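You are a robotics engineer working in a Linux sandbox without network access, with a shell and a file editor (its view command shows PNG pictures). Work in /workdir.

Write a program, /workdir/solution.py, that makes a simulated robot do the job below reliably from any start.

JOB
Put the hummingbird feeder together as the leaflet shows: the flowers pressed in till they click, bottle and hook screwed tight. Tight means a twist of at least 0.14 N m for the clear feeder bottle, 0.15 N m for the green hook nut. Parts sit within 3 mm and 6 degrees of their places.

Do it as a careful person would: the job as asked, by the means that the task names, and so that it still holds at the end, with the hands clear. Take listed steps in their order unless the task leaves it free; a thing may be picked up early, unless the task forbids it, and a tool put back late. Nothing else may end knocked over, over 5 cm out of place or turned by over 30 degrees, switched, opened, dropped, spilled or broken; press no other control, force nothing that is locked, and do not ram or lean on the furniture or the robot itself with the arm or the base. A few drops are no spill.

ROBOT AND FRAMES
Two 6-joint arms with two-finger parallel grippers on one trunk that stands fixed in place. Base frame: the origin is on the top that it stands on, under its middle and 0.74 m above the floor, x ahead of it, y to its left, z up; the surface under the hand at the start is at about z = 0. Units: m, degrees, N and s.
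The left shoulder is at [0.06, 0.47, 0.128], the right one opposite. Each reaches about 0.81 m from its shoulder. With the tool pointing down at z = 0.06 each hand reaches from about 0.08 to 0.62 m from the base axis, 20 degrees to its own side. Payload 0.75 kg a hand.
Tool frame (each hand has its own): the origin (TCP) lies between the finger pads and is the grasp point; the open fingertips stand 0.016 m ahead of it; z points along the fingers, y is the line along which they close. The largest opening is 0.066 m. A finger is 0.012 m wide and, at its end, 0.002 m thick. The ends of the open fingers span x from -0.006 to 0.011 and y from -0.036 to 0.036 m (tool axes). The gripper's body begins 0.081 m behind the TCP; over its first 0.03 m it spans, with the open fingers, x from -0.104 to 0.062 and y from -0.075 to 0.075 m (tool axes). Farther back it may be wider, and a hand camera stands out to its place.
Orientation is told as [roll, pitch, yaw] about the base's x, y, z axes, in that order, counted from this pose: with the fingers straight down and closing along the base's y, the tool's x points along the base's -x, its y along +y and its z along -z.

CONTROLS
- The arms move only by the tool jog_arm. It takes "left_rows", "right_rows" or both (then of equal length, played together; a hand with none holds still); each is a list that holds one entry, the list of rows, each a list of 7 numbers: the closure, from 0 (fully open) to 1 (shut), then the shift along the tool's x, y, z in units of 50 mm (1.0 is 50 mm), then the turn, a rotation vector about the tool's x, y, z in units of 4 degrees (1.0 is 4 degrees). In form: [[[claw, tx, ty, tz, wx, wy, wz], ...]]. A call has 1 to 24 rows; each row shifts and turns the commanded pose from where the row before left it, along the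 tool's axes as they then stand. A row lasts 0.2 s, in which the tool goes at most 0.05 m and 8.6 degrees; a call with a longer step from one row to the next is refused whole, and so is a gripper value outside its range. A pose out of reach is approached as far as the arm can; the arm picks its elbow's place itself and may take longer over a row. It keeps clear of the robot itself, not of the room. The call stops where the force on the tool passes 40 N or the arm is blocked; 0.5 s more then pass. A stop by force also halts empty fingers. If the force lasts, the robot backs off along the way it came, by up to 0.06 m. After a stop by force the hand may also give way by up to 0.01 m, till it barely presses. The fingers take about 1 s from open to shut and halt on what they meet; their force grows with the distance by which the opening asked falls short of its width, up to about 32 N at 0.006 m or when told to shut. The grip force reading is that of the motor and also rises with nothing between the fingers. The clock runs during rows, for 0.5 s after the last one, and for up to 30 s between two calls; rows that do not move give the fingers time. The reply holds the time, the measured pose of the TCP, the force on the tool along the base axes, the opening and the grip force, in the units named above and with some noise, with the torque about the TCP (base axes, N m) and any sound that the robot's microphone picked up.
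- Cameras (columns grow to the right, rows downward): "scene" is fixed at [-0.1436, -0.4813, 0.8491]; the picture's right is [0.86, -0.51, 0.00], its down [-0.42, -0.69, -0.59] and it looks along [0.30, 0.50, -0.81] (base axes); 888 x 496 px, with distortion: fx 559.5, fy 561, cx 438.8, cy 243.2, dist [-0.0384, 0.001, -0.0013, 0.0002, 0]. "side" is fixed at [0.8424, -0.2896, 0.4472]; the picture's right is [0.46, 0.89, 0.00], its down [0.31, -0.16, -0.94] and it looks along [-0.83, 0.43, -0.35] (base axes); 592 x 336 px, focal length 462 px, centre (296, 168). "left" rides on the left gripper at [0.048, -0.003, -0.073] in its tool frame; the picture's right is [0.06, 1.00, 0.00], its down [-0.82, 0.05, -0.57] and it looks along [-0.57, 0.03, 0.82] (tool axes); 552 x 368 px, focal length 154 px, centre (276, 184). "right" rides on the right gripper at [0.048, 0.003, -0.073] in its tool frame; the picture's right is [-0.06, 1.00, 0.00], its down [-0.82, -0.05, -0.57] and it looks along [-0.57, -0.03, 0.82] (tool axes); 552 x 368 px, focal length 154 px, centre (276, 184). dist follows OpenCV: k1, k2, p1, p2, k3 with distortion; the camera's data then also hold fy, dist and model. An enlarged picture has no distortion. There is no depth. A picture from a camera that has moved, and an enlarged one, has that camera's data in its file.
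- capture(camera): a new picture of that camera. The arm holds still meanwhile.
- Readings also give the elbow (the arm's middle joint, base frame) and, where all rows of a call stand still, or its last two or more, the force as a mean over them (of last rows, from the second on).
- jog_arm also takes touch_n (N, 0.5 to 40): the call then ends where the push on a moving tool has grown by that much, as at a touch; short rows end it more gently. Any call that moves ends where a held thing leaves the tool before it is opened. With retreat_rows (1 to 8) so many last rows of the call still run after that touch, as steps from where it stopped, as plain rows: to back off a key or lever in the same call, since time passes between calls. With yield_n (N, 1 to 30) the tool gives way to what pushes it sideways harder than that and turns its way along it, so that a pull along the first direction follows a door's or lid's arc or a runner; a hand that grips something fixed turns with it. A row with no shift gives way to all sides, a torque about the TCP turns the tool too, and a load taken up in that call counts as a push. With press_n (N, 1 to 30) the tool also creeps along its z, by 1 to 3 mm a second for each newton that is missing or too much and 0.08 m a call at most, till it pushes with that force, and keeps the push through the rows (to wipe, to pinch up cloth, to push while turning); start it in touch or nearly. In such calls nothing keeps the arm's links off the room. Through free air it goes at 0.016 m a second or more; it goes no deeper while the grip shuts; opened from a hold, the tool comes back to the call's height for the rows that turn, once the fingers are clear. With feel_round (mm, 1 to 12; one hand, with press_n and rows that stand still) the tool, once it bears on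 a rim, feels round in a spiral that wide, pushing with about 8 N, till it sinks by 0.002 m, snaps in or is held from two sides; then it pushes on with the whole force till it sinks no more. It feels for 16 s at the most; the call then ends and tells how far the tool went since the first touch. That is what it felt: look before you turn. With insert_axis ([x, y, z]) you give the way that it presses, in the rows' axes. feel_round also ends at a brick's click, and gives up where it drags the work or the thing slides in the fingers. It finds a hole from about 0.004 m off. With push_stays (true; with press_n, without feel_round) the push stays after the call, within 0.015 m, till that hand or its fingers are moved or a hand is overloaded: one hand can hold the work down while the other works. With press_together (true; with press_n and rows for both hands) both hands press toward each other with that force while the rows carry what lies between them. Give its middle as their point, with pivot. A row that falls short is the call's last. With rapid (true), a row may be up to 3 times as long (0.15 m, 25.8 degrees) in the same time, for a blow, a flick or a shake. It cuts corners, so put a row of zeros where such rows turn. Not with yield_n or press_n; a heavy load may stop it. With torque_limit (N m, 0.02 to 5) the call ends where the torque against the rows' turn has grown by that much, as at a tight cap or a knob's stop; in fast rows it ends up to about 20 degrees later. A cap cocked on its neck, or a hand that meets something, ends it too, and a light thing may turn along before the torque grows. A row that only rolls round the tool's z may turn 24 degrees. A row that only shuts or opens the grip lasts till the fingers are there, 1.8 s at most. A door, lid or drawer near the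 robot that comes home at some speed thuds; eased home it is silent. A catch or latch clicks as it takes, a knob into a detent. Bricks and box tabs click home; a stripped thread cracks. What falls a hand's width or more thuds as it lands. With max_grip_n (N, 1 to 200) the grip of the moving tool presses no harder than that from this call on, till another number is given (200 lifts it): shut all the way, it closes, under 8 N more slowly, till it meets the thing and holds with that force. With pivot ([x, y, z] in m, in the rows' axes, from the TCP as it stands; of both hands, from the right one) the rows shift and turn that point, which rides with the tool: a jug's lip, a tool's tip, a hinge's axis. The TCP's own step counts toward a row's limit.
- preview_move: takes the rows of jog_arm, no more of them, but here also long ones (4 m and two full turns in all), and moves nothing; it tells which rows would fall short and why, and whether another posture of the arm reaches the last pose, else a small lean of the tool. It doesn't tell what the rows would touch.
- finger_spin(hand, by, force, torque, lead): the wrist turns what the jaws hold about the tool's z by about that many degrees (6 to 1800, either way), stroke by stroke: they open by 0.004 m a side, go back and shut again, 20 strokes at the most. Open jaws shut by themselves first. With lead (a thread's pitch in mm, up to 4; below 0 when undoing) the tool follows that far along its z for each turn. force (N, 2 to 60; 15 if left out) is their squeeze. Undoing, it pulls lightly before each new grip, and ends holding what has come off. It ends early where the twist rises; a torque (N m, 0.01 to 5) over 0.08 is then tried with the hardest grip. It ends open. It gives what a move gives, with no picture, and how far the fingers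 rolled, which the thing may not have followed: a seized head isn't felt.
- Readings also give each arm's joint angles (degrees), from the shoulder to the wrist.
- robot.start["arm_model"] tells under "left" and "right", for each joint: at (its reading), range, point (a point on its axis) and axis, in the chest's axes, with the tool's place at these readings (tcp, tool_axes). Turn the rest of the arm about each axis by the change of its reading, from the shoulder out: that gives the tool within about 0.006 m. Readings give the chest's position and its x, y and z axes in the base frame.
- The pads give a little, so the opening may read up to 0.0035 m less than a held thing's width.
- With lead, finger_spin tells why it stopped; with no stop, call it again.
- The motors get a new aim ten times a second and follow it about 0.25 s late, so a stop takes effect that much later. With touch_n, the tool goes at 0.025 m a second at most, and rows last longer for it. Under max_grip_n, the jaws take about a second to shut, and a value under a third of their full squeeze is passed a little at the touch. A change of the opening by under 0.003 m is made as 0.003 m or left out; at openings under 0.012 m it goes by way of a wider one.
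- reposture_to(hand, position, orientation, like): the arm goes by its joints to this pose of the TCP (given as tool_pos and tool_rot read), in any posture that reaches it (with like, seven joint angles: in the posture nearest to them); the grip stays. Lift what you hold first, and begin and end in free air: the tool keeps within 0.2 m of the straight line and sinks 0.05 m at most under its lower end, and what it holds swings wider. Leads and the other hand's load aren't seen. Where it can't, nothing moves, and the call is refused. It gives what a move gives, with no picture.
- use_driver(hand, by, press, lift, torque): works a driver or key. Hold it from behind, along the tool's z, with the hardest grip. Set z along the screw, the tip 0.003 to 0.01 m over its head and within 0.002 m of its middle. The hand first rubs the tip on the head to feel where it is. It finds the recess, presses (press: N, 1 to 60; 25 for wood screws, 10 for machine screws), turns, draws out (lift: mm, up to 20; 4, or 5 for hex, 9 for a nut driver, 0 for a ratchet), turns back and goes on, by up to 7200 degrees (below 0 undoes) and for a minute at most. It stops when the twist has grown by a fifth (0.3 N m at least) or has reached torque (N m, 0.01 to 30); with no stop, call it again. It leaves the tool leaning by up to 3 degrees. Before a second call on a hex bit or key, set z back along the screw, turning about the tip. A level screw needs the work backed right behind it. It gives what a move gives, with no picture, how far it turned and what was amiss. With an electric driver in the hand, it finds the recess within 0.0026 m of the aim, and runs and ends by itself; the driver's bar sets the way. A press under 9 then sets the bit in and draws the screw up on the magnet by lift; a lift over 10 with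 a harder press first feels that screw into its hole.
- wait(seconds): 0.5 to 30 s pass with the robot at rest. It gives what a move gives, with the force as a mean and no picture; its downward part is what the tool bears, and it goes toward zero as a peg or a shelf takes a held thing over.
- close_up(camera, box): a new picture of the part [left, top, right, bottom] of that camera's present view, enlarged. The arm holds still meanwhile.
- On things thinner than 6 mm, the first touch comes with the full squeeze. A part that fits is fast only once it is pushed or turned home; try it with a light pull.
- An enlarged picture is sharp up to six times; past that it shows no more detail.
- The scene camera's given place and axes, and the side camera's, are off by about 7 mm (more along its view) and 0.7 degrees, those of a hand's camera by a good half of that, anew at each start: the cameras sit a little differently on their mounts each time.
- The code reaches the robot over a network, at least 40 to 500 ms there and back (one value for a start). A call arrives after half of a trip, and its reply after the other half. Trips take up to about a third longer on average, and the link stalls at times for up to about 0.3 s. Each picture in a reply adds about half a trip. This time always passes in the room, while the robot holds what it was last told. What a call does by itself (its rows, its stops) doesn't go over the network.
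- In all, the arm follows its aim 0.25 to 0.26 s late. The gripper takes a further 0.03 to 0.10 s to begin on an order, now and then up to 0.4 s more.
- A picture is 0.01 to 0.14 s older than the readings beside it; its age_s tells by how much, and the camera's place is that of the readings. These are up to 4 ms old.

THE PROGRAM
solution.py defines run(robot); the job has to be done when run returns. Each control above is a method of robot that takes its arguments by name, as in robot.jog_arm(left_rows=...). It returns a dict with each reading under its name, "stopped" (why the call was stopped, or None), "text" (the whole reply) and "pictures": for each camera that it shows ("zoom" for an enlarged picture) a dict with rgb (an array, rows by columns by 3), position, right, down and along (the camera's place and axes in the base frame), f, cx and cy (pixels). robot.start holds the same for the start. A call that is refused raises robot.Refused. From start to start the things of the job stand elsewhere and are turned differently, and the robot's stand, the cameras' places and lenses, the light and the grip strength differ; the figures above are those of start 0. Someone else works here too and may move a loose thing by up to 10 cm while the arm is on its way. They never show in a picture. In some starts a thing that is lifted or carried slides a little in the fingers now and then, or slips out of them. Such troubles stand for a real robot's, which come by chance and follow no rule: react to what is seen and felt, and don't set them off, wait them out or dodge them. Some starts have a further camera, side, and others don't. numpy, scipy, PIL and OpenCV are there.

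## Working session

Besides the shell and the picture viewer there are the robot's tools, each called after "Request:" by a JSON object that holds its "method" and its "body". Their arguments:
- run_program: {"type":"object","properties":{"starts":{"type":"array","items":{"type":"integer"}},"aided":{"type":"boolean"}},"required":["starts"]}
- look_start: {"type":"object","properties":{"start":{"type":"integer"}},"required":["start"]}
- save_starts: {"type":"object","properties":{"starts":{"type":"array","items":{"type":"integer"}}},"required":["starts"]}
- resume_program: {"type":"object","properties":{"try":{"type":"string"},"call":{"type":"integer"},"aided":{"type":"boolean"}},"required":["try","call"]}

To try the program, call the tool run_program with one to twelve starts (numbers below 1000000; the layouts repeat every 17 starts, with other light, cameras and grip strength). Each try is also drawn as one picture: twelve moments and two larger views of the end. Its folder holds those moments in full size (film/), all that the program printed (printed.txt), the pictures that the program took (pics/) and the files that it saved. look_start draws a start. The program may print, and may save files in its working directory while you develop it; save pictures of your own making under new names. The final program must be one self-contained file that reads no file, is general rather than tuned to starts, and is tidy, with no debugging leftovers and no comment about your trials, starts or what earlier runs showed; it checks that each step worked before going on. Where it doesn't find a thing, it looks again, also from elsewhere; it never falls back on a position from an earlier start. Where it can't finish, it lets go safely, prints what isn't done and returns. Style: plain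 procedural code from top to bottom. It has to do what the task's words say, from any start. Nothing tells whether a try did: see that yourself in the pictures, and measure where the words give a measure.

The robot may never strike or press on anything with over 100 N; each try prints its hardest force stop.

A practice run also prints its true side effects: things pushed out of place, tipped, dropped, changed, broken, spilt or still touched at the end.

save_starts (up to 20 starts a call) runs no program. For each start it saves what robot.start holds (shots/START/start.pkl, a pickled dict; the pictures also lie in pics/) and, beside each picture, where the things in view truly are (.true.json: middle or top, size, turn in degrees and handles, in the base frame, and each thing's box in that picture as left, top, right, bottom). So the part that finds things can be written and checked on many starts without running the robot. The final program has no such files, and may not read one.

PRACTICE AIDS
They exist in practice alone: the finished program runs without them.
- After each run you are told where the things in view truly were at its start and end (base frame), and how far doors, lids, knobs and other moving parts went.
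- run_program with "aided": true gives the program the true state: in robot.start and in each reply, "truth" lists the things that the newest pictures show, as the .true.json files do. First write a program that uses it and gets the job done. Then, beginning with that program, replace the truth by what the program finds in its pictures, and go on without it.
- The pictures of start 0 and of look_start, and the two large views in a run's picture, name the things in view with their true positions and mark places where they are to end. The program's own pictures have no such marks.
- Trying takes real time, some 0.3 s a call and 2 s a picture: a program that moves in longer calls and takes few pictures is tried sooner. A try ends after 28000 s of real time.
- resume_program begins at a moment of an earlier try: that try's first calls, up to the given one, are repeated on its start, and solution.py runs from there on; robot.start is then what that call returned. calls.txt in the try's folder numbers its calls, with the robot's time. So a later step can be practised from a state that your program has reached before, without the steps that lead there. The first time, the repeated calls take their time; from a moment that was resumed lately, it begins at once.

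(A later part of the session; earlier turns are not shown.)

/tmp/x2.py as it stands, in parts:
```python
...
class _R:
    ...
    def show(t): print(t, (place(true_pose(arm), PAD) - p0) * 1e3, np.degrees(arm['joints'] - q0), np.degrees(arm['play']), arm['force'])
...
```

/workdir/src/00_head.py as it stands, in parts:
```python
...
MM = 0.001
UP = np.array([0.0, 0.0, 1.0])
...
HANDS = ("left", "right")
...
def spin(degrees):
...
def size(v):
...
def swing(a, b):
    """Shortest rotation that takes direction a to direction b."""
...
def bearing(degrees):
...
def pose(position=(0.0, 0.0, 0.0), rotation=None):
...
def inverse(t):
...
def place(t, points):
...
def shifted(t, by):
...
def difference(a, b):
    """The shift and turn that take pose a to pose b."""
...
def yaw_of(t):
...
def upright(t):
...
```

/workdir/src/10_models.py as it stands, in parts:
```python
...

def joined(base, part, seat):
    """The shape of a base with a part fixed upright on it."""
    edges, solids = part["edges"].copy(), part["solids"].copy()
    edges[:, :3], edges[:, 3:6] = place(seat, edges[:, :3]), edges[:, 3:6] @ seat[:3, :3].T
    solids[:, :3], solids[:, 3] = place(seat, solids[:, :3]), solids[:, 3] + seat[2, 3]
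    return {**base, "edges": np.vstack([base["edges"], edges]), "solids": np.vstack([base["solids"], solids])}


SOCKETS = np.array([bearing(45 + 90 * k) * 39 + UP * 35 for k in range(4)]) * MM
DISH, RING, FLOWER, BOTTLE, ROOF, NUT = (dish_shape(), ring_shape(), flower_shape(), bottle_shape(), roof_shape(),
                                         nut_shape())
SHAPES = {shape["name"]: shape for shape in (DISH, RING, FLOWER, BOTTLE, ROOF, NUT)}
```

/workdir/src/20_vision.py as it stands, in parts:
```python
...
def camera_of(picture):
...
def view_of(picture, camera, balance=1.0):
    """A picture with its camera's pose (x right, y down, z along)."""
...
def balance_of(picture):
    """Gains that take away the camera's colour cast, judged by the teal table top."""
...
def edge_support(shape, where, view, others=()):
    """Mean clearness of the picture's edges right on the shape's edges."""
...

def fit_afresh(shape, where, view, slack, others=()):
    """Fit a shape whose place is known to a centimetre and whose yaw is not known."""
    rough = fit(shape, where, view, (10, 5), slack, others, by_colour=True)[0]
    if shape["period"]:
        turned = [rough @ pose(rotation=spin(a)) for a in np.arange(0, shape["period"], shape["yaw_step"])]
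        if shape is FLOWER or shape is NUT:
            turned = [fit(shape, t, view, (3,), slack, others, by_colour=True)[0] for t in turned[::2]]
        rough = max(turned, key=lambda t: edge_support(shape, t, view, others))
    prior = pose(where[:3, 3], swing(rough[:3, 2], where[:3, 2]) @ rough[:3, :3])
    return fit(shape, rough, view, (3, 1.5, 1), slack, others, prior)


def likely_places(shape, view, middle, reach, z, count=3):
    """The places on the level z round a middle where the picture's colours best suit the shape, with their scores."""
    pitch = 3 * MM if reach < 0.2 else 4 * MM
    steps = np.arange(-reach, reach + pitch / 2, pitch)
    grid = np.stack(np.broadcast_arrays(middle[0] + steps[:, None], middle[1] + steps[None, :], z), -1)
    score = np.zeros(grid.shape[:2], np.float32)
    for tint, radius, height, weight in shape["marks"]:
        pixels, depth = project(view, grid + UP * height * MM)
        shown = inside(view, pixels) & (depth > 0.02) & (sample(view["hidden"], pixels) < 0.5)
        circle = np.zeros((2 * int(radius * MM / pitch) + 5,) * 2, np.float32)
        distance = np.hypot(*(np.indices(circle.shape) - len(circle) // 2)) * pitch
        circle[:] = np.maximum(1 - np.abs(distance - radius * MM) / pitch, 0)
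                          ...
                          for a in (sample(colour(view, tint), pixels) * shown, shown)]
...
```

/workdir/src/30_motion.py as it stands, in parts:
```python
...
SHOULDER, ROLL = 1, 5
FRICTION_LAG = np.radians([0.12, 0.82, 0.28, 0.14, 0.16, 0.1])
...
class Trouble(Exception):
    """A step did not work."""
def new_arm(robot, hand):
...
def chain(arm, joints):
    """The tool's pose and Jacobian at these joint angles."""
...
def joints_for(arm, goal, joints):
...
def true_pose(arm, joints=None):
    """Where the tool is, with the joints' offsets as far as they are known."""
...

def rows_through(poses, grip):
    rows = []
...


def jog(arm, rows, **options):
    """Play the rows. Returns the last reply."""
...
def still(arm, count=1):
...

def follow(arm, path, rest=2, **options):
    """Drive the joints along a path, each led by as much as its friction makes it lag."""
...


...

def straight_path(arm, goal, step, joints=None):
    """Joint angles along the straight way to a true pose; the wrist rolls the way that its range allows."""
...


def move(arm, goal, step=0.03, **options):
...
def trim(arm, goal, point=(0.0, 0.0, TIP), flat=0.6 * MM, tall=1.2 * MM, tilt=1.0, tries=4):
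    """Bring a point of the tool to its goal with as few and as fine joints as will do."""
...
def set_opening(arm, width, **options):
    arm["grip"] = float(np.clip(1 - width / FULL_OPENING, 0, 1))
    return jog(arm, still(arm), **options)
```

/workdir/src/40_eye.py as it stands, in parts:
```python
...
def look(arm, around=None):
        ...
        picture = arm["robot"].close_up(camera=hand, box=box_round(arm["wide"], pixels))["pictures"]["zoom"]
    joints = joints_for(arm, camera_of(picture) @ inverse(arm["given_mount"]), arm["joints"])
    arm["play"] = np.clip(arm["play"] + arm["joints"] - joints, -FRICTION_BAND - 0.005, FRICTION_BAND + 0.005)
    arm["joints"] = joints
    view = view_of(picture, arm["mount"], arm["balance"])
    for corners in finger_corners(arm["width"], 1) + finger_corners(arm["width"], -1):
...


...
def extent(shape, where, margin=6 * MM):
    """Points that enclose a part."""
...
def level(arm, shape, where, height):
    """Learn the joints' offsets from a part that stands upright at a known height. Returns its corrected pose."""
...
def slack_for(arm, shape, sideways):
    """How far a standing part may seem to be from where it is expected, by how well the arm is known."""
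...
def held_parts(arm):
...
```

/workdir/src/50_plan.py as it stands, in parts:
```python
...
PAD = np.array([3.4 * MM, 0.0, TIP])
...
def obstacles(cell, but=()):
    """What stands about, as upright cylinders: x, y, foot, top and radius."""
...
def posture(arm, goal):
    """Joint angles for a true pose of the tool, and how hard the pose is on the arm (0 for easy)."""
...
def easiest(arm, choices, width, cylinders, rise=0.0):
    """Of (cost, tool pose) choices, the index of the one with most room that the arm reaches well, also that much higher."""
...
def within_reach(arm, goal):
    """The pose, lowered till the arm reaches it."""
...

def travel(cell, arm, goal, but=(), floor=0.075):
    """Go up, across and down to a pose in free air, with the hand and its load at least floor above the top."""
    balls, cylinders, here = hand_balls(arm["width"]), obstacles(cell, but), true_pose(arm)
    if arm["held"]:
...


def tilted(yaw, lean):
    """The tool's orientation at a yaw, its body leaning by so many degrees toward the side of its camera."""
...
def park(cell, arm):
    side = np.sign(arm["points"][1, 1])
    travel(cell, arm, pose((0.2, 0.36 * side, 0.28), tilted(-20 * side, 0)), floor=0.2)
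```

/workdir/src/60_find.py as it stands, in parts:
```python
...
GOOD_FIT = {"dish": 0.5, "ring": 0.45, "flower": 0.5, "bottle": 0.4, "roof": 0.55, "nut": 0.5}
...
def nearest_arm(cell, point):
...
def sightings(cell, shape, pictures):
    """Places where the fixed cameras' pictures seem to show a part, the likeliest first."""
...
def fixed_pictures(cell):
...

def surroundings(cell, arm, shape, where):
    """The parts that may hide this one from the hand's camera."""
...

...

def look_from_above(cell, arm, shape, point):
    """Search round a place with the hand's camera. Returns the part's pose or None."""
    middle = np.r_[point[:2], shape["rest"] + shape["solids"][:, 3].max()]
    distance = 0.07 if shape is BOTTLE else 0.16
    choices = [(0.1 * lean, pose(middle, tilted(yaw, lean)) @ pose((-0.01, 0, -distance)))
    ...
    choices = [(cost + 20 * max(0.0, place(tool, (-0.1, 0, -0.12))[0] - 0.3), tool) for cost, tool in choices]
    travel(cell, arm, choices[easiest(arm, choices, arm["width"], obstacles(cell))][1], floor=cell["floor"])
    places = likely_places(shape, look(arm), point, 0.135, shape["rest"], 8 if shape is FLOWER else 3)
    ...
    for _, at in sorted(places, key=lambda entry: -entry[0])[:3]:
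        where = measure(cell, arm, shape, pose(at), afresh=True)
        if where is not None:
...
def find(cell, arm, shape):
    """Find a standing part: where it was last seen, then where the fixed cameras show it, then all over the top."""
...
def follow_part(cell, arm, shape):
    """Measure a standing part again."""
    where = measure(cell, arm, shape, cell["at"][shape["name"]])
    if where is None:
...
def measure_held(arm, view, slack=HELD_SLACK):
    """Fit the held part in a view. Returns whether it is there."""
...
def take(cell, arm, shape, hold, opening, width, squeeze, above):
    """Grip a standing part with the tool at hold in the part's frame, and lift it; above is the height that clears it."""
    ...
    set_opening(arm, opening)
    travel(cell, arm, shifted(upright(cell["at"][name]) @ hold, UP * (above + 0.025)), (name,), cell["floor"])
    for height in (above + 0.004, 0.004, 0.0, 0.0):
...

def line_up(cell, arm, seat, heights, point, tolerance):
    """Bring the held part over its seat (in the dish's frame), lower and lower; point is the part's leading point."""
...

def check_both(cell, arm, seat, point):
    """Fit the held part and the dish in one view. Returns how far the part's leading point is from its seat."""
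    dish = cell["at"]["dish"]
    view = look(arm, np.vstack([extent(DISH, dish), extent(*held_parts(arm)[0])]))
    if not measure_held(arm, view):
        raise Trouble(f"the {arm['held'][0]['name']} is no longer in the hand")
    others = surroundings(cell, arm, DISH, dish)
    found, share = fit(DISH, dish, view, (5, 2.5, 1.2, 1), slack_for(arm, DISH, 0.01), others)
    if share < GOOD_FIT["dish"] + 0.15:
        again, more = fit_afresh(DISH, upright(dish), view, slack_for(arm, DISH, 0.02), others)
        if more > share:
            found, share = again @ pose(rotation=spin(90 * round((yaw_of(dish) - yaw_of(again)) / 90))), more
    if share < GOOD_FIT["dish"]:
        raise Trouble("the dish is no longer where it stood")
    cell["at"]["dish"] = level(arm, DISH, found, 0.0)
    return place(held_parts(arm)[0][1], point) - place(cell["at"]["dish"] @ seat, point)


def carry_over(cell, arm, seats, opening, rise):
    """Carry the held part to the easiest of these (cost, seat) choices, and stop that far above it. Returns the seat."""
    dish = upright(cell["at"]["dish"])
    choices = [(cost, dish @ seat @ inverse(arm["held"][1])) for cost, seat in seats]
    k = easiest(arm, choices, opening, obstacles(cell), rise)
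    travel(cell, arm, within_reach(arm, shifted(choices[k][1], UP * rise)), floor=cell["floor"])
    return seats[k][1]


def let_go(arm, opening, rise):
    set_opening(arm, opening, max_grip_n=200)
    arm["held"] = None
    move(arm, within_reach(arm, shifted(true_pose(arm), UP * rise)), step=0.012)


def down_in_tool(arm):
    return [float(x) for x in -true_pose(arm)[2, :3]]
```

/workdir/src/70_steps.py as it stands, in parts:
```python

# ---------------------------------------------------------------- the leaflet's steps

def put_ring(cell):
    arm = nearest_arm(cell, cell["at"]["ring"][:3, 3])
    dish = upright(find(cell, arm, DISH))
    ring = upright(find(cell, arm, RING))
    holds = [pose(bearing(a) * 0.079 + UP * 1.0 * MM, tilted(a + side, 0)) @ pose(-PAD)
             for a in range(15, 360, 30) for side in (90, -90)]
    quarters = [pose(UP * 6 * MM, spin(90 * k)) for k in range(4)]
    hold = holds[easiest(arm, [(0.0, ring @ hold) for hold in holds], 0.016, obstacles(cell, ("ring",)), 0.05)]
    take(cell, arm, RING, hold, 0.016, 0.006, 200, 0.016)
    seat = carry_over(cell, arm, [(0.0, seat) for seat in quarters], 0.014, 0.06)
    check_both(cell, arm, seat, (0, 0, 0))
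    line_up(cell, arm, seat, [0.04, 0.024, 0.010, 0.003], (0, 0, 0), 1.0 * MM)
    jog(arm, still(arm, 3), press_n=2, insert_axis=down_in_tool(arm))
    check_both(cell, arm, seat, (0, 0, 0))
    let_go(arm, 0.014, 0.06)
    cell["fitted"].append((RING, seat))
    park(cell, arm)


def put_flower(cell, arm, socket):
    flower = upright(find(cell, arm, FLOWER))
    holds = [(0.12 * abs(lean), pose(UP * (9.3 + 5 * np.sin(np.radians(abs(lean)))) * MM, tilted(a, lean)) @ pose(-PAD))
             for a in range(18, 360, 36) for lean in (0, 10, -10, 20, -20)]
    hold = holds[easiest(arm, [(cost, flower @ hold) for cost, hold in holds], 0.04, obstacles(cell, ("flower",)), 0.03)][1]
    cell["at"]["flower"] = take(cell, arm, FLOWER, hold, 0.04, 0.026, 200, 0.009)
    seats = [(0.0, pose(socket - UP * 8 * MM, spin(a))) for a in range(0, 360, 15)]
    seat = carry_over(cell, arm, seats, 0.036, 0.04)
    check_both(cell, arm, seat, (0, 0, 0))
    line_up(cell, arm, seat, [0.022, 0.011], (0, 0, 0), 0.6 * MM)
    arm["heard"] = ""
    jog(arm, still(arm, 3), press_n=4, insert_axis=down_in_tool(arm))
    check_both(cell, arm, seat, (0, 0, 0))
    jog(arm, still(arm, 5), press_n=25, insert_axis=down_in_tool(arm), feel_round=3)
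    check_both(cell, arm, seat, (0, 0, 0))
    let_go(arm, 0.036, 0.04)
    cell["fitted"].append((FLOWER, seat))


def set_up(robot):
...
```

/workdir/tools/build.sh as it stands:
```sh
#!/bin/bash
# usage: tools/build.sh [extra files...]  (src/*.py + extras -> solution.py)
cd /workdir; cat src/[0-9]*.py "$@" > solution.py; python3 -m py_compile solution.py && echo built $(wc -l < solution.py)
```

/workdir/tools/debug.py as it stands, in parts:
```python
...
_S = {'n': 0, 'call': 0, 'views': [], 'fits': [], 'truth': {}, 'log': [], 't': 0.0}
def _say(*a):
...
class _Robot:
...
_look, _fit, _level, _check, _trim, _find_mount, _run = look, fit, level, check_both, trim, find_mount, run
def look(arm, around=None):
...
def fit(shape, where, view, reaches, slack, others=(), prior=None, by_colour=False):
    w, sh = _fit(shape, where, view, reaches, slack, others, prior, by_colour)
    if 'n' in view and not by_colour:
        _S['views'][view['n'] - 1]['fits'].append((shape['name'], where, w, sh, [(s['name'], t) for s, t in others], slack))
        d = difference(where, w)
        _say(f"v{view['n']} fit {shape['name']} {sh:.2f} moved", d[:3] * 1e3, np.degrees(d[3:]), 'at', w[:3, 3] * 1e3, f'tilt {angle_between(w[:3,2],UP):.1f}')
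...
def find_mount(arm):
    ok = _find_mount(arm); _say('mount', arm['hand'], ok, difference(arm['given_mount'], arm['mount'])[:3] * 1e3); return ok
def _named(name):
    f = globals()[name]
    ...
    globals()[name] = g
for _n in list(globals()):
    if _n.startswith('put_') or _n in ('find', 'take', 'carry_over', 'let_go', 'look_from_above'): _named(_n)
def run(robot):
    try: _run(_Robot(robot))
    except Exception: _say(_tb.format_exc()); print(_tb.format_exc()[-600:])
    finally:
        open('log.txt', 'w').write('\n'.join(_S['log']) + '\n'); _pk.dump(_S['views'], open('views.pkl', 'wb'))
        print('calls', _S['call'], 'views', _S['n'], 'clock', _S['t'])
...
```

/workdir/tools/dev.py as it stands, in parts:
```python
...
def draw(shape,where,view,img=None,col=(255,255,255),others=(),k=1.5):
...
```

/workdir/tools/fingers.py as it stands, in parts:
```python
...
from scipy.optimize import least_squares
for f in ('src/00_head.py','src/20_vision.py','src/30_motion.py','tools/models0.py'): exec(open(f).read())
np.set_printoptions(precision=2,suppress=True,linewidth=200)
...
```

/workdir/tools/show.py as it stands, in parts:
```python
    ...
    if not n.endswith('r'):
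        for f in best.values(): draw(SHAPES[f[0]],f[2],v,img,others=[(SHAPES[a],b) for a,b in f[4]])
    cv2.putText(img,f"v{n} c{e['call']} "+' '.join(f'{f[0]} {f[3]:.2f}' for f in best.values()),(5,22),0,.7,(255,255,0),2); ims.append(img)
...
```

```bash
cd /workdir && cat > tools/ed.py <<'EOF'
def sub(path, a, b, count=1):
    path = '/workdir/' + path; s = open(path).read(); assert a in s, (path, a[:60]); open(path, 'w').write(s.replace(a, b, count))
def between(path, a, b, new):
    path = '/workdir/' + path; s = open(path).read(); i = s.index(a); j = s.index(b, i + 1) if b else len(s); open(path, 'w').write(s[:i] + new + s[j:])
EOF
python3 - <<'EOF'
exec(open('/workdir/tools/ed.py').read())
between('src/30_motion.py', 'def follow', 'def straight_path', '''def drive(arm, aims, rest=2, **options):
    """Lead the motors' aim through these joint angles, and note by how much the joints then trail it."""
    rows = rows_through([chain(arm, a)[0] for a in [arm["joints"] + arm["play"], *aims]], arm["grip"])
    reply = jog(arm, rows + still(arm, rest), **options)
    arm["play"] = (aims[-1] - arm["joints"]) * (not reply["stopped"])
    return reply


def follow(arm, path, **options):
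    """Drive the joints along a path, each led by as much as its friction makes it lag."""
    before, lead, aims = arm["joints"], arm["play"], []
    for previous, joints in zip([before] + path, path):
        wanted = np.where(np.abs(joints - previous) > 1e-4, np.sign(joints - previous) * FRICTION_LAG, lead)
        if not aims and len(path) > 1 and np.abs(wanted - lead).max() > 5e-3:
            aims.append(previous + wanted)
        lead = wanted
        aims.append(joints + lead)
    reply = drive(arm, aims, **options)
    asked, went = path[-1] - before, arm["joints"] - before
    slid = (np.abs(asked) > 1e-4) & (went * np.sign(asked) > np.radians(0.12)) | (np.abs(went[:ROLL]).max() > 0.05)
    most = np.maximum(np.abs(lead), FRICTION_LAG)
    arm["play"] = np.clip(np.where(slid & (not reply["stopped"]), lead, arm["play"]), -most, most)
    return reply


def sink(arm, depth, roll=0.0, **options):
    """Aim that far below the hand's place by the shoulder alone, so that it presses without straying sideways.

    The wrist may roll clockwise by so many degrees meanwhile.
    """
    jacobian = chain(arm, arm["joints"] + arm["offsets"])[1]
    first, last = arm["joints"] + arm["play"], arm["joints"] + arm["play"]
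    step = -depth / jacobian[2, SHOULDER]
    last[SHOULDER] = arm["joints"][SHOULDER] + step + np.sign(step) * FRICTION_LAG[SHOULDER]
    last[ROLL] -= np.radians(roll) * np.sign(jacobian[5, ROLL])
    count = int(max(np.degrees(abs(last - first)[SHOULDER]) / 0.3, abs(roll) / 8.0)) + 1
    reply = drive(arm, np.linspace(first, last, count + 1)[1:], **options)
    most = np.where(np.arange(6) == SHOULDER, np.inf, FRICTION_LAG)
    arm["play"] = np.clip(arm["play"], -most, most)
    return reply


''')
sub('src/30_motion.py', 'def rows_through', '''def note_joints(arm, joints):
    """The joints have crept or been pushed to these angles while the motors' aim stayed."""
    most = np.maximum(np.abs(arm["play"]), FRICTION_LAG)
    arm.update(play=np.clip(arm["play"] + arm["joints"] - joints, -most, most), joints=joints)


def rows_through''')
sub('src/30_motion.py', '''    return jog(arm, still(arm), **options)
''', '''    before = arm["joints"]
    jog(arm, still(arm), **options)
    now, arm["joints"] = arm["joints"], before
    note_joints(arm, now)
''')
between('src/40_eye.py', '    joints = joints_for(arm, camera_of(picture)', '    view = view_of(picture, arm["mount"]', '''    note_joints(arm, joints_for(arm, camera_of(picture) @ inverse(arm["given_mount"]), arm["joints"]))
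''')
between('src/10_models.py', 'def joined', 'SOCKETS = np', '''def joined(base, part, seat):
    """The shape of a base with a part upright on it. The ring sits loosely: it hides edges, and leads the search."""
    edges, solids, facts = part["edges"].copy(), part["solids"].copy(), {}
    if part is RING:
        edges, solids = edges[:0], solids + np.array([0, 0, -5, 1, 1.7, -1.1]) * MM
        facts = {"guide": (RING, seat), "marks": [(c, r, z + seat[2, 3] / MM, w) for c, r, z, w in RING["marks"]]}
    if part is FLOWER:
        facts = {"period": 360}
    edges[:, :3], edges[:, 3:6] = place(seat, edges[:, :3]), edges[:, 3:6] @ seat[:3, :3].T
    solids[:, :3], solids[:, 3] = place(seat, solids[:, :3]), solids[:, 3] + seat[2, 3]
    return {**base, **facts, "edges": np.vstack([base["edges"], edges]), "solids": np.vstack([base["solids"], solids])}


''')
between('src/20_vision.py', 'def fit_afresh', 'def likely_places', '''def best_turned(shape, where, view, others, span):
    """The pose turned about the part's axis to where its edges suit the picture best."""
    count = int(min(span, shape["period"] / 2) / shape["yaw_step"])
    turned = [where @ pose(rotation=spin(k * shape["yaw_step"])) for k in sorted(range(-count, count + 1), key=abs)]
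    return max(turned, key=lambda t: edge_support(shape, t, view, others))


def fit_near(shape, where, view, slack, others=()):
    """Fit a shape whose pose is known to a few millimetres and degrees."""
    rough = fit(shape, where, view, (5, 2.5), slack, others)[0]
    if shape["period"]:
        rough = best_turned(shape, rough, view, others, 3 * shape["yaw_step"])
    return fit(shape, rough, view, (2, 1.2, 1), slack, others, pose(where[:3, 3], swing(rough[:3, 2], where[:3, 2]) @ rough[:3, :3]))


def fit_afresh(shape, where, view, slack, others=()):
    """Fit a shape whose place is known to a centimetre and whose yaw is not known."""
    guide, seat = shape.get("guide", (shape, np.eye(4)))
    rough = fit(guide, where @ seat, view, (10, 5), slack, others, by_colour=True)[0] @ inverse(seat)
    if shape is FLOWER or shape is NUT:
        turned = [fit(shape, rough @ pose(rotation=spin(a)), view, (3,), slack, others, by_colour=True)[0]
                  for a in np.arange(0, shape["period"], 2 * shape["yaw_step"])]
        rough = max(turned, key=lambda t: edge_support(shape, t, view, others))
    elif shape["period"]:
        rough = best_turned(shape, fit(shape, rough, view, (3, 1.5), slack, others)[0], view, others, 180)
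    return fit(shape, rough, view, (3, 1.5, 1), slack, others, pose(where[:3, 3], swing(rough[:3, 2], where[:3, 2]) @ rough[:3, :3]))


''')
between('src/60_find.py', 'def surroundings', 'def look_from_above', '''def spot(arm, shape, where, view, afresh=False):
    """Fit a standing part in a view. Returns its pose, or None if it is not there."""
    others = held_parts(arm)
    found, share = fit_near(shape, where, view, slack_for(arm, shape, 0.01), others)
    if afresh or share < GOOD_FIT[shape["name"]] + 0.2:
        again = fit_afresh(shape, upright(where), view, slack_for(arm, shape, 0.02), others)
        if again[1] > share + 0.02:
            found, share = again
    if share < GOOD_FIT[shape["name"]] or abs(found[2, 3] - shape["rest"]) > 0.03:
        return None
    return level(arm, shape, found, shape["rest"])


def measure(arm, shape, where, afresh=False):
    """Fit a standing part in a new close view."""
    return spot(arm, shape, where, look(arm, extent(shape, where, 14 * MM if afresh else 8 * MM)), afresh)


''')
sub('src/60_find.py', 'measure(cell, arm, shape, pose(at), afresh=True)', 'measure(arm, shape, pose(at), afresh=True)')
sub('src/60_find.py', 'measure(cell, arm, shape, cell["at"][shape["name"]])', 'measure(arm, shape, cell["at"][shape["name"]])')
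sub('src/60_find.py', 'distance = 0.07 if shape is BOTTLE else 0.16', 'distance = 0.07 if middle[2] > 0.1 else 0.16')
between('src/60_find.py', 'def line_up', 'def carry_over', '''def check_both(cell, arm, seat, point):
    """Fit the held part and the feeder in one view. Returns how far the part's leading point is from its seat."""
    view = look(arm, np.vstack([extent(cell["feeder"], cell["at"]["dish"]), extent(*held_parts(arm)[0])]))
    if not measure_held(arm, view):
        raise Trouble(f"the {arm['held'][0]['name']} is no longer in the hand")
    dish = spot(arm, cell["feeder"], cell["at"]["dish"], view)
    if dish is None:
        raise Trouble("the dish is no longer where it stood")
    cell["at"]["dish"] = dish
    return place(held_parts(arm)[0][1], point) - place(dish @ seat, point)


def aim_over(cell, arm, seat, height, point, tolerance, tries):
    """Bring the held part that high over its seat (in the dish's frame); point is the part's leading point."""
    goal = shifted(cell["at"]["dish"] @ seat, UP * height) @ inverse(arm["held"][1])
    lead = place(arm["held"][1], point)
    if size(place(goal, lead) - place(true_pose(arm), lead)) > 4 * MM:
        move(arm, goal, step=0.012)
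    trim(arm, goal, lead, flat=tolerance, tall=1.4 * MM, tries=tries)


def line_up(cell, arm, seat, heights, point, tolerance):
    """Bring the held part over its seat, lower and lower, till it is seen to be in line."""
    for height in heights + heights[-1:] * 3:
        aim_over(cell, arm, seat, height, point, tolerance * 0.7, 1 if height > heights[-1] else 4)
        off = check_both(cell, arm, seat, point)
        if height == heights[-1] and size(off[:2]) < tolerance:
            break
    return off


def enter(cell, arm, seat, mouth, tolerance):
    """Let the held part down into its opening, whose mouth is that high over the seat; lift and try again if it misses."""
    for _ in range(6):
        off = line_up(cell, arm, seat, [mouth + 3 * MM], (0, 0, 0), tolerance)
        sink(arm, off[2] - mouth + 3.5 * MM)
        off = check_both(cell, arm, seat, (0, 0, 0))
        if off[2] < mouth - 1.6 * MM:
            return off
        sink(arm, -5 * MM)
    raise Trouble(f"the {arm['held'][0]['name']} did not go in")


''')
between('src/60_find.py', 'def down_in_tool', None, '''def add_to_feeder(cell, shape, seat):
    cell["fitted"].append((shape, seat))
    cell["feeder"] = joined(cell["feeder"], shape, seat)
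''')
open('/workdir/src/70_steps.py','w').write('''
# ---------------------------------------------------------------- the leaflet's steps

def put_ring(cell):
    arm = nearest_arm(cell, cell["at"]["ring"][:3, 3])
    dish = upright(find(cell, arm, DISH))
    ring = upright(find(cell, arm, RING))
    holds = [pose(bearing(a) * 0.079 + UP * 1.0 * MM, tilted(a + side, 0)) @ pose(-PAD)
             for a in range(15, 360, 30) for side in (90, -90)]
    quarters = [pose(UP * 6 * MM, spin(90 * k)) for k in range(4)]
    hold = holds[easiest(arm, [(0.0, ring @ hold) for hold in holds], 0.016, obstacles(cell, ("ring",)), 0.05)]
    take(cell, arm, RING, hold, 0.016, 0.006, 200, 0.016)
    seat = carry_over(cell, arm, [(0.0, seat) for seat in quarters], 0.014, 0.06)
    check_both(cell, arm, seat, (0, 0, 0))
    off = line_up(cell, arm, seat, [0.04, 0.024, 0.010, 0.003], (0, 0, 0), 1.0 * MM)
    sink(arm, off[2] + 0.5 * MM)
    check_both(cell, arm, seat, (0, 0, 0))
    let_go(arm, 0.014, 0.06)
    add_to_feeder(cell, RING, seat)
    park(cell, arm)


def put_flower(cell, arm, socket):
    flower = upright(find(cell, arm, FLOWER))
    holds = [(0.12 * abs(lean), pose(UP * (9.8 + 5 * np.sin(np.radians(abs(lean)))) * MM, tilted(a, lean)) @ pose(-PAD))
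             for a in range(18, 360, 36) for lean in (0, 10, -10, 20, -20)]
    hold = holds[easiest(arm, [(cost, flower @ hold) for cost, hold in holds], 0.04, obstacles(cell, ("flower",)), 0.03)][1]
    cell["at"]["flower"] = take(cell, arm, FLOWER, hold, 0.04, 0.026, 200, 0.009)
    seats = [(0.0, pose(socket - UP * 8 * MM, spin(a))) for a in range(0, 360, 15)]
    seat = carry_over(cell, arm, seats, 0.036, 0.04)
    check_both(cell, arm, seat, (0, 0, 0))
    aim_over(cell, arm, seat, 0.022, (0, 0, 0), MM, 1)
    check_both(cell, arm, seat, (0, 0, 0))
    arm["heard"] = ""
    off = enter(cell, arm, seat, 8 * MM, 0.7 * MM)
    for push in np.arange(3, 12, 1.0) * MM:
        if "snap" in arm["heard"] or arm["force"][2] > 33:
            break
        sink(arm, push)
        check_both(cell, arm, seat, (0, 0, 0))
    check_both(cell, arm, seat, (0, 0, 0))
    seat = pose(seat[:3, 3], spin(yaw_of(inverse(cell["at"]["dish"]) @ held_parts(arm)[0][1])))
    sink(arm, 0.1 * MM)
    let_go(arm, 0.036, 0.04)
    add_to_feeder(cell, FLOWER, seat)


def put_bottle(cell, arm):
    pass


def set_up(robot):
    cell = {"robot": robot, "arms": {hand: new_arm(robot, hand) for hand in HANDS}, "at": {}, "fitted": [], "feeder": DISH,
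            "floor": 0.19}
    for arm in sorted(cell["arms"].values(), key=lambda arm: -arm["read"][1, 3] * np.sign(arm["points"][1, 1])):
        move(arm, within_reach(arm, shifted(true_pose(arm), UP * max(0.0, 0.29 - arm["read"][2, 3]))), rest=0)
        park(cell, arm)
        find_mount(arm)
        arm["balance"] = balance_of(robot.capture(camera=arm["hand"])["pictures"][arm["hand"]])
    pictures = fixed_pictures(cell)
    for shape in (DISH, RING, ROOF, FLOWER, NUT, BOTTLE):
        points = sightings(cell, shape, pictures)
        if points:
            cell["at"][shape["name"]] = pose(points[0])
    return cell


def assemble(cell):
    if not cell["fitted"]:
        put_ring(cell)
    arm = nearest_arm(cell, cell["at"]["flower"][:3, 3])
    if len(cell["fitted"]) == 1:
        find(cell, arm, cell["feeder"])
        cell["at"]["bottle"] = cell["at"].get("bottle", cell["at"]["flower"])
        find(cell, arm, BOTTLE)
    cell["floor"] = 0.075
    for socket in SOCKETS[len(cell["fitted"]) - 1:]:
        put_flower(cell, arm, socket)
    put_bottle(cell, arm)


def run(robot):
    assemble(set_up(robot))
''')
between('tools/debug.py', 'def _named', 'for _n in list', '''def _freeze(cell):
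    c = {k: v for k, v in cell.items() if k not in ('robot', 'arms', 'feeder', 'fitted')}
    c['fitted'] = [(s['name'], t) for s, t in cell['fitted']]
    c['arms'] = {h: {k: ((v[0]['name'], v[1]) if k == 'held' and v else v) for k, v in a.items() if k != 'robot'} for h, a in cell['arms'].items()}
    c['side'] = 'side' in cell['robot'].start['pictures']
    _pk.dump(c, open(f"ck_{_S['call']}.pkl", 'wb'))
def _thaw(robot, path):
    c = _pk.load(open(path, 'rb')); c['robot'] = robot; f, c['fitted'], c['feeder'] = c['fitted'], [], DISH
    robot.start = {**robot.start, 'pictures': {k: None for k in ('scene', 'side')[:1 + c['side']]}}
    for n, t in f: add_to_feeder(c, SHAPES[n], t)
    for a in c['arms'].values():
        a['robot'] = robot
        if a['held']: a['held'] = (SHAPES[a['held'][0]], a['held'][1])
    return c
def _named(name):
    f = globals()[name]
    def g(*a, **k):
        _say('==', name, *[x['name'] if 'name' in x else x.get('hand', '') for x in a if isinstance(x, dict)])
        if name.startswith('put_'): _freeze(a[0])
        try: return f(*a, **k)
        except Trouble as e: _say('!! TROUBLE in', name, e); raise
    globals()[name] = g
_sink = sink
def sink(arm, depth, roll=0.0, **o):
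    p = place(true_pose(arm), PAD); q = arm['joints']; r = _sink(arm, depth, roll, **o)
    _say(f'   sink {depth*1e3:.1f} roll {roll:.0f}/{np.degrees(arm["joints"]-q)[5]:.0f} went', (place(true_pose(arm), PAD) - p) * 1e3, 'F', arm['force'], f"Mz {arm['moment'][2]:.2f} play {np.degrees(arm['play'][1]):.2f} w {arm['width']*1e3:.1f}"); return r
''')
sub('tools/debug.py', "    try: _run(_Robot(robot))", "    try:\n        if '_RESUME' in globals():\n            _S['call'] = int(_re.findall(r'ck_(\\d+)', _RESUME)[0]); assemble(_thaw(_Robot(robot), _RESUME))\n        else: _run(_Robot(robot))")
sub('tools/debug.py', "_S['views'][view['n'] - 1]['fits'].append((shape['name'], where, w, sh, [(s['name'], t) for s, t in others], slack))", "_S['views'][view['n'] - 1]['fits'].append((shape['name'], where, w, sh, [(s['name'], t) for s, t in others], slack, {k: v for k, v in shape.items() if k != 'guide'} if shape['name'] == 'dish' else None))")
sub('tools/debug.py', "    if 'n' in view and not by_colour:", "    if 'n' in view and not by_colour and reaches[-1] <= 1:")
sub('tools/debug.py', "d = difference(where, w)", "d = difference(where if prior is None else prior, w)")
sub('tools/show.py', "draw(SHAPES[f[0]],", "draw((len(f)>6 and f[6]) or SHAPES[f[0]],")
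open('/workdir/tools/resume.sh','w').write('''#!/bin/bash
# usage: tools/resume.sh rundir call [extra]   -> builds a dev solution that resumes from that checkpoint
echo "_RESUME = '/workdir/runs/$1/ck_$2.pkl'" > /tmp/_res.py; shift 2; /workdir/tools/build.sh "$@" /workdir/tools/debug.py /tmp/_res.py
''')
EOF
chmod +x tools/resume.sh; tools/build.sh tools/debug.py
```

```text
built 1243
```

Request:
{"method": "run_program", "body": {"starts": [0], "aided": true}}

```text
start 0: the program ran to its end; ended at 437 s after 285 calls; force stops 0; side effects: none; picture: runs/011_start0/film.png
truly, at the start (base frame, m): red feeder dish middle [0.17, 0.014, 0.02], turned -99.0 degrees; green perch ring middle [0.043, 0.22, 0.006], turned -77.0 degrees; red feeder roof middle [0.229, 0.209, 0.017], turned -92.0 degrees; yellow feeder flower middle [0.016, -0.122, 0.019], turned -85.0 degrees; yellow feeder flower middle [0.021, -0.182, 0.019], turned -85.0 degrees; yellow feeder flower middle [0.075, -0.117, 0.019], turned -85.0 degrees; yellow feeder flower middle [0.08, -0.177, 0.019], turned -85.0 degrees; clear feeder bottle middle [0.057, -0.248, 0.086], turned -85.0 degrees; green hook nut middle [0.15, -0.093, 0.026], turned -113.0 degrees; leaflet middle [0.449, 0.256, 0.133], turned -80.0 degrees; drying board middle [0.051, -0.183, 0.009], turned -85.0 degrees
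truly, at the end (base frame, m): red feeder dish middle [0.169, 0.011, 0.02], turned -100.0 degrees; green perch ring middle [0.169, 0.011, 0.012], turned -98.0 degrees; red feeder roof middle [0.229, 0.209, 0.017], turned -92.0 degrees; yellow feeder flower middle [0.201, 0.033, 0.036], turned -111.0 degrees; yellow feeder flower middle [0.147, 0.042, 0.036], turned -82.0 degrees; yellow feeder flower middle [0.192, -0.022, 0.036], turned -96.0 degrees; yellow feeder flower middle [0.137, -0.012, 0.036], turned -112.0 degrees; clear feeder bottle middle [0.059, -0.25, 0.086], turned -84.0 degrees; green hook nut middle [0.15, -0.093, 0.026], turned -113.0 degrees; drying board middle [0.052, -0.185, 0.009], turned -84.0 degrees; leaflet middle [0.449, 0.256, 0.133], turned -80.0 degrees
calls 285 views 98 clock 436.5
```

```bash
cd /workdir && sed -n '/put_flower/,$p' runs/011_start0/log.txt | grep -E "== put|OFF|CALL|trim|!!|sink" | sed -e 's/ offsets.*//' -e 's/CALL jog_arm//' | cut -c1-150 | sed -n 1,100p; ls runs/011_start0
```

```text
[63 103s] == put_flower  right
[71 117s]    trim False 1 [ 0.1 -0.7  0.4] -> [-0.2  0.4  1.5]
[74 121s]    trim False 1 [-0.   1.9 -0.2] -> [-0.6  0.4  0.7]
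[77 125s]    trim True 2 [-0.4  0.4 -2.8] -> [0.2 0.5 0.5]
[84 136s]    OFF [-0.3 -1.6 34.8] rel tilt 1.5
[86 141s]    trim True 1 [1.4 0.5 0.3] -> [ 0.9 -0.1  1.3]
[87 141s]    OFF [-1.3  0.2 21.4] rel tilt 0.6
[91 148s]    trim True 3 [-0.1  0.9  0.6] -> [-0.1  0.4 -0.3]
[92 148s]    OFF [-0.3 -0.4 11.8] rel tilt 0.3
[93 152s]    sink 7.3 roll 0/-0 went [ 0.8 -0.7 -8.1] F [-1.1 -4.1 -0.2] Mz -0.01 play 0.77 w 25.2
[94 152s]    OFF [-0.3 -0.4  4. ] rel tilt 1.2
[95 154s]    sink 3.0 roll 0/-0 went [ 0.1 -0.3 -2.4] F [-1.3 -3.8  0.6] Mz -0.03 play 0.72 w 25.2
[96 154s]    OFF [-0.3 -0.5  1.6] rel tilt 1.7
[97 157s]    sink 4.0 roll 0/-0 went [ 0.2  0.2 -0. ] F [-0.  -1.2  4. ] Mz -0.03 play 1.16 w 25.2
[98 157s]    OFF [-0.3 -0.4  1.4] rel tilt 1.8
[99 159s]    sink 5.0 roll 0/-0 went [0.2 0.4 0.1] F [-0.3 -1.3  5.1] Mz 0.01 play 1.34 w 25.2
[100 159s]    OFF [-0.2  0.1  1.2] rel tilt 1.8
[101 162s]    sink 6.0 roll 0/-0 went [0.1 0.2 0.1] F [-1.4 -4.   6.6] Mz 0.01 play 1.39 w 25.2
[102 162s]    OFF [-0.2  0.1  1.1] rel tilt 1.8
[103 164s]    sink 7.0 roll 0/-0 went [0.2 0.2 0.1] F [-0.7 -3.2  8.6] Mz -0.04 play 1.49 w 25.2
[104 164s]    OFF [-0.1  0.2  1. ] rel tilt 1.8
[105 166s]    {} stopped: None F [-0.6, -5.1, 9.8] M [0.29, 0.04, 0.01] w 0.0252 | heard: snap
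[105 166s]    sink 8.0 roll 0/-0 went [ 0.2  0.  -0.2] F [-0.7 -4.8 10.1] Mz 0.01 play 1.48 w 25.2
[106 166s]    OFF [-0.3 -0.2  0.4] rel tilt 1.6
[107 166s]    OFF [-0.3 -0.2  0.4] rel tilt 1.5
[108 170s]    sink 0.1 roll 0/-0 went [0.1 0.3 0.5] F [-0.2  0.1  6.8] Mz 0.01 play 0.73 w 25.2
[110 174s] == put_flower  right
[117 187s]    trim True 0 [-0.1 -0.4 -0.6] -> [-0.1 -0.4 -0.6]
[120 191s]    trim False 1 [0.  1.3 1.3] -> [-0.8 -1.  -2.6]
[124 196s]    trim True 2 [-1.   0.3  0.4] -> [0.4 0.  0.5]
[126 198s]    trim True 1 [0.8 0.1 1. ] -> [0.  0.3 0.5]
[132 210s]    OFF [ 1.2 -1.9 27.5] rel tilt 2.0
[134 214s]    trim False 1 [ 1.3 -0.8 -4.3] -> [-0.9 -0.5 -1.5]
[135 214s]    OFF [ 0.5  0.6 22.8] rel tilt 0.4
[140 223s]    trim False 4 [0.2 0.3 1.5] -> [-0.  -0.9  2. ]
[141 223s]    OFF [-0.1  1.1  8.8] rel tilt 0.5
[144 229s]    trim True 3 [ 0.1 -1.1  2.2] -> [0.1 0.4 0.8]
[145 229s]    OFF [ 0.1 -0.3 10.3] rel tilt 0.3
[146 232s]    sink 5.8 roll 0/-0 went [ 0.8 -1.1 -3. ] F [-0.3 -2.6  3.2] Mz -0.02 play 1.21 w 25.2
[147 232s]    OFF [ 0.5 -1.3  6.5] rel tilt 0.7
[148 237s]    sink -5.0 roll 0/-0 went [-0.   0.3  3.6] F [-0.1  4.7 -0.9] Mz -0.03 play -0.95 w 25.2
[152 243s]    trim True 4 [-0.5  0.9  0.8] -> [-0.2  0.2 -1.4]
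[153 243s]    OFF [ 0.2  0.7 12.4] rel tilt 0.4
[157 250s]    trim False 4 [-0.2 -0.7 -1.4] -> [ 0.5  1.  -1.5]
[158 250s]    OFF [-0.4 -1.  12.8] rel tilt 0.4
[162 257s]    trim False 4 [ 0.4  1.  -1.8] -> [ 0.5 -0.7  1.1]
[163 257s]    OFF [-0.3  1.2 10. ] rel tilt 0.4
[167 264s]    trim False 4 [ 0.3 -1.2  1. ] -> [ 0.1 -0.7  0.3]
[168 264s]    OFF [-0.3  0.9 10.1] rel tilt 0.2
[169 267s]    sink 5.6 roll 0/0 went [ 0.4 -0.6 -3.8] F [-0.6 -2.9  3.2] Mz 0.01 play 1.23 w 25.2
[170 267s]    OFF [0.  0.3 5.9] rel tilt 0.5
[171 270s]    sink 3.0 roll 0/-0 went [ 0.1 -0.1  0.1] F [-0.1 -1.7  3.9] Mz -0.01 play 1.17 w 25.2
[172 270s]    OFF [0.1 0.1 5.7] rel tilt 0.5
[173 272s]    sink 4.0 roll 0/0 went [ 0.2 -0.4 -2.2] F [0.1 0.5 0.9] Mz -0.03 play 1.14 w 25.2
[174 272s]    OFF [ 0.1 -0.3  3.2] rel tilt 0.6
[175 274s]    sink 5.0 roll 0/-0 went [-0.1 -0.5 -1.9] F [-0.2 -4.6  3.4] Mz 0.01 play 0.95 w 25.2
[176 274s]    OFF [ 0.2 -0.5  1. ] rel tilt 1.2
[177 277s]    sink 6.0 roll 0/-0 went [ 0.4  0.3 -0.2] F [-0.1 -0.9  9.3] Mz -0.04 play 1.39 w 25.2
[178 277s]    OFF [ 0.6 -0.1  0.8] rel tilt 1.3
[179 279s]    sink 7.0 roll 0/-0 went [0.2 0.2 0.2] F [-0.5 -1.5 10.8] Mz 0.02 play 1.65 w 25.2
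[180 279s]    OFF [ 0.6 -0.   0.8] rel tilt 1.2
[181 282s]    {} stopped: None F [-1.0, 0.6, 12.1] M [0.01, -0.01, -0.04] w 0.0252 | heard: snap
[181 282s]    sink 8.0 roll 0/0 went [-0.3 -0.1 -0.7] F [-0.7 -0.9 10.7] Mz -0.04 play 1.65 w 25.2
[182 282s]    OFF [ 0.2 -0.3 -0. ] rel tilt 1.3
[183 282s]    OFF [ 0.3 -0.3 -0. ] rel tilt 1.4
[184 285s]    sink 0.1 roll 0/-0 went [ 0.1 -0.3  0.3] F [-0.7  2.8  9.7] Mz -0.04 play 1.02 w 25.2
[186 289s] == put_flower  right
[194 306s]    trim True 0 [-0.5 -0.2  0.5] -> [-0.5 -0.2  0.5]
[197 309s]    trim False 1 [-0.1 -0.9  0.2] -> [-0.4  3.   2.1]
[202 316s]    trim True 3 [ 1.1  0.8 -0.5] -> [-0.5 -0.2 -0. ]
[209 326s]    OFF [ 0.7 -1.7 36.9] rel tilt 0.5
[211 331s]    trim False 1 [-0.1 -1.3 -2.2] -> [0.1 0.9 1.4]
[212 331s]    OFF [-0.6 -1.2 20.8] rel tilt 0.6
[217 339s]    trim False 4 [-0.2  1.3  2.6] -> [-1.5  0.8 -0.8]
[218 339s]    OFF [ 1.6 -1.1 11.9] rel tilt 1.1
[222 346s]    trim False 4 [-1.6  1.1 -0.9] -> [0.1 1.6 1.8]
[223 346s]    OFF [-0.1 -1.5  9.2] rel tilt 0.7
[227 354s]    trim False 4 [0.1 1.5 1.8] -> [-0.9  0.6  1.1]
[228 354s]    OFF [ 0.9 -0.8  9.8] rel tilt 0.8
[229 356s]    trim True 1 [-0.9  0.8  1.2] -> [ 0.3 -0.3 -0.4]
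[230 356s]    OFF [-0.2 -0.3 11.2] rel tilt 0.4
[231 360s]    sink 6.7 roll 0/-0 went [-0.1  0.2 -5.4] F [-0.3 -3.1  1. ] Mz -0.04 play 0.71 w 25.2
[232 360s]    OFF [-0.5 -0.4  5.5] rel tilt 0.3
[233 362s]    sink 3.0 roll 0/0 went [-0.4 -0.2 -2.4] F [-0.5 -2.2  0.9] Mz -0.01 play 0.76 w 25.2
[234 362s]    OFF [-0.3 -0.4  3.3] rel tilt 0.8
[235 365s]    sink 4.0 roll 0/0 went [ 0.   0.3 -2. ] F [0.  0.3 2.2] Mz 0.02 play 0.97 w 25.2
[236 365s]    OFF [-0.3  0.   1.4] rel tilt 0.6
[237 368s]    {} stopped: None F [0.3, -2.6, 6.5] M [-0.01, 0.04, -0.05] w 0.0252 | heard: snap
[237 368s]    sink 5.0 roll 0/-0 went [ 0.2  0.3 -1. ] F [-0.1 -2.   6.8] Mz -0.05 play 0.94 w 25.2
[238 368s]    OFF [-0.  -0.2  0.4] rel tilt 1.0
[239 368s]    OFF [-0.  -0.2  0.3] rel tilt 1.1
[240 371s]    sink 0.1 roll 0/-0 went [0.  0.4 0.1] F [ 0.1 -1.3  6.4] Mz -0.02 play 0.68 w 25.2
[242 374s] == put_flower  right
[249 386s]    trim True 0 [ 0.5 -0.2  0.5] -> [ 0.5 -0.2  0.5]
[251 388s]    trim True 0 [-0.5  0.2  0.5] -> [-0.5  0.2  0.5]
[256 395s]    trim False 3 [-0.3  0.8  1.4] -> [ 0.1 -0.4 -2.3]
[260 400s]    trim False 3 [-0.1 -0.1 -2.4] -> [-0.4 -0.6 -0.9]
[266 410s]    OFF [ 0.9 -0.9 34.2] rel tilt 0.4
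[268 414s]    trim False 1 [ 1.  -0.8 -1.4] -> [ 1.  -0.9  0.3]
[269 414s]    OFF [-1.5  0.5 21.9] rel tilt 0.3
calls.txt
ck_10.pkl
ck_110.pkl
ck_186.pkl
ck_242.pkl
ck_285.pkl
ck_63.pkl
film
film.png
log.txt
pics
printed.txt
solution.py
views.pkl
```

```bash
cd /workdir && python3 - <<'EOF'
exec(open('/workdir/tools/ed.py').read())
sub('src/60_find.py', 'UP * (above + 0.025)), (name,), cell["floor"])', 'UP * (above + 0.025)), cell["floor"])')
sub('src/60_find.py', 'floor=cell["floor"])', 'cell["floor"])', 5)
sub('src/50_plan.py', 'def travel(cell, arm, goal, but=(), floor=0.075):', 'def travel(cell, arm, goal, floor):')
sub('src/50_plan.py', 'obstacles(cell, but), true_pose(arm)', 'obstacles(cell), true_pose(arm)')
sub('src/50_plan.py', 'floor=0.2)', '0.2)')
sub('tools/debug.py', '_sink = sink', '''_follow = follow; _S['follow'] = []
def follow(arm, path, **o):
    q, p = arm['joints'], arm['play']; _S['aims'] = None; r = _follow(arm, path, **o)
    _S['follow'].append(dict(call=_S['call'], t=_S['t'], by=_sys._getframe(1).f_code.co_name, hand=arm['hand'], q=q, play=p, asked=path[-1] - q, cmd=_S['aims'][-1] - q - p, went=arm['joints'] - q, J=chain(arm, q)[1])); return r
_drive = drive
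def drive(arm, aims, rest=2, **o):
    _S['aims'] = aims; return _drive(arm, aims, rest, **o)
_sink = sink''')
sub('tools/debug.py', "_pk.dump(_S['views'], open('views.pkl', 'wb'))", "_pk.dump(_S['views'], open('views.pkl', 'wb')); _pk.dump(_S['follow'], open('follow.pkl', 'wb'))")
EOF
cat > /tmp/x4.py <<'EOF'

def put_bottle(cell, arm):
    bottle = upright(find(cell, arm, BOTTLE))
    for yaw, lean, d in ((30, 0, .05), (120, 20, .07)):
        g = pose(bottle[:3, 3] + UP * .16, tilted(yaw, lean)) @ pose((0.0, 0, -d))
        if posture(arm, g)[1] < 5:
            travel(cell, arm, g, 0.19); follow_part(cell, arm, BOTTLE)
    holds = [pose(UP * 0.108, tilted(a, 0)) for a in range(0, 360, 15)]
    hold = holds[easiest(arm, [(0.0, bottle @ hold) for hold in holds], 0.066, obstacles(cell, ("bottle",)), 0.07)]
    take(cell, arm, BOTTLE, hold, 0.066, 0.052, 20, 0.07)
    seat = carry_over(cell, arm, [(0.0, pose(UP * 0.027, spin(a))) for a in range(0, 360, 15)], 0.066, 0.04)
    check_both(cell, arm, seat, (0, 0, 0))
    aim_over(cell, arm, seat, 0.025, (0, 0, 0), MM, 1)
    check_both(cell, arm, seat, (0, 0, 0))
    off = line_up(cell, arm, seat, [0.016], (0, 0, 0), 0.7 * MM)
    for d in (6, 4, 5, 6):
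        sink(arm, d * MM); check_both(cell, arm, seat, (0, 0, 0))
    for stroke in range(4):
        for k in range(12):
            J = chain(arm, arm["joints"])[1]
            if (arm["joints"][5] * -np.sign(J[5, 5])) > np.radians(125): break
            r = sink(arm, 7 * MM, 45, torque_limit=0.2)
            if k % 2: check_both(cell, arm, seat, (0, 0, 0))
            if r["stopped"]: break
        check_both(cell, arm, seat, (0, 0, 0))
        sink(arm, 0.1 * MM)
        set_opening(arm, 0.066)
        if r["stopped"]: break
        q = arm["joints"].copy(); q[5] = np.radians(160) * np.sign(J[5, 5])
        follow(arm, list(np.linspace(arm["joints"], q, 42)[1:]))
        set_opening(arm, 0.0, max_grip_n=20)
        check_both(cell, arm, seat, (0, 0, 0))
    let_go(arm, 0.066, 0.08)
    add_to_feeder(cell, BOTTLE, seat)
    follow_part(cell, arm, cell["feeder"])
    put_roof(cell)
def put_roof(cell): pass
EOF
tools/resume.sh 011_start0 285 /tmp/x4.py
```

```text
built 1288
```

Request:
{"method": "resume_program", "body": {"try": "011_start0", "call": 285, "aided": true}}

```text
start 0: the program ran to its end; ended at 624 s after 95 calls; force stops 0; side effects: feeder bottle is still touched; picture: runs/012_start0/film.png
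truly, at the start (base frame, m): red feeder dish middle [0.17, 0.014, 0.02], turned -99.0 degrees; green perch ring middle [0.043, 0.22, 0.006], turned -77.0 degrees; red feeder roof middle [0.229, 0.209, 0.017], turned -92.0 degrees; yellow feeder flower middle [0.016, -0.122, 0.019], turned -85.0 degrees; yellow feeder flower middle [0.021, -0.182, 0.019], turned -85.0 degrees; yellow feeder flower middle [0.075, -0.117, 0.019], turned -85.0 degrees; yellow feeder flower middle [0.08, -0.177, 0.019], turned -85.0 degrees; clear feeder bottle middle [0.057, -0.248, 0.086], turned -85.0 degrees; green hook nut middle [0.15, -0.093, 0.026], turned -113.0 degrees; leaflet middle [0.449, 0.256, 0.133], turned -80.0 degrees; drying board middle [0.051, -0.183, 0.009], turned -85.0 degrees
truly, at the end (base frame, m): red feeder dish middle [0.167, 0.016, 0.022], turned -174.0 degrees; green perch ring middle [0.167, 0.016, 0.015], turned -172.0 degrees; red feeder roof middle [0.229, 0.209, 0.017], turned -92.0 degrees; yellow feeder flower middle [0.196, -0.008, 0.039], turned 174.0 degrees; yellow feeder flower middle [0.19, 0.047, 0.038], turned -156.0 degrees; yellow feeder flower middle [0.141, -0.014, 0.038], turned -170.0 degrees; yellow feeder flower middle [0.135, 0.041, 0.036], turned 174.0 degrees; clear feeder bottle middle [0.164, 0.018, 0.11], turned -176.0 degrees; green hook nut middle [0.15, -0.093, 0.026], turned -113.0 degrees; drying board middle [0.052, -0.186, 0.009], turned -84.0 degrees; leaflet middle [0.449, 0.256, 0.133], turned -80.0 degrees
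, **k)
                ~^^^^^^^^^
  File "solution.py", line 1185, in put_bottle
    check_both(cell, arm, seat, (0, 0, 0))
    ~~~~~~~~~~^^^^^^^^^^^^^^^^^^^^^^^^^^^^
  File "solution.py", line 1236, in check_both
    off = _check(cell, arm, seat, point); _say('   OFF', off * 1e3, f"rel tilt {angle_between(held_parts(arm)[0][1][:3,2], cell['at']['dish'][:3,2]):.1f}", 'offsets', np.degrees(arm['offsets'])); return off
  File "solution.py", line 1021, in check_both
    raise Trouble(f"the {arm['held'][0]['name']} is no longer in the hand")
<run_path>.Trouble: the bottle is no longer in the hand

calls 380 views 31 clock 623.0
[380 623s] !! TROUBLE in put_bottle the bottle is no longer in the hand
```

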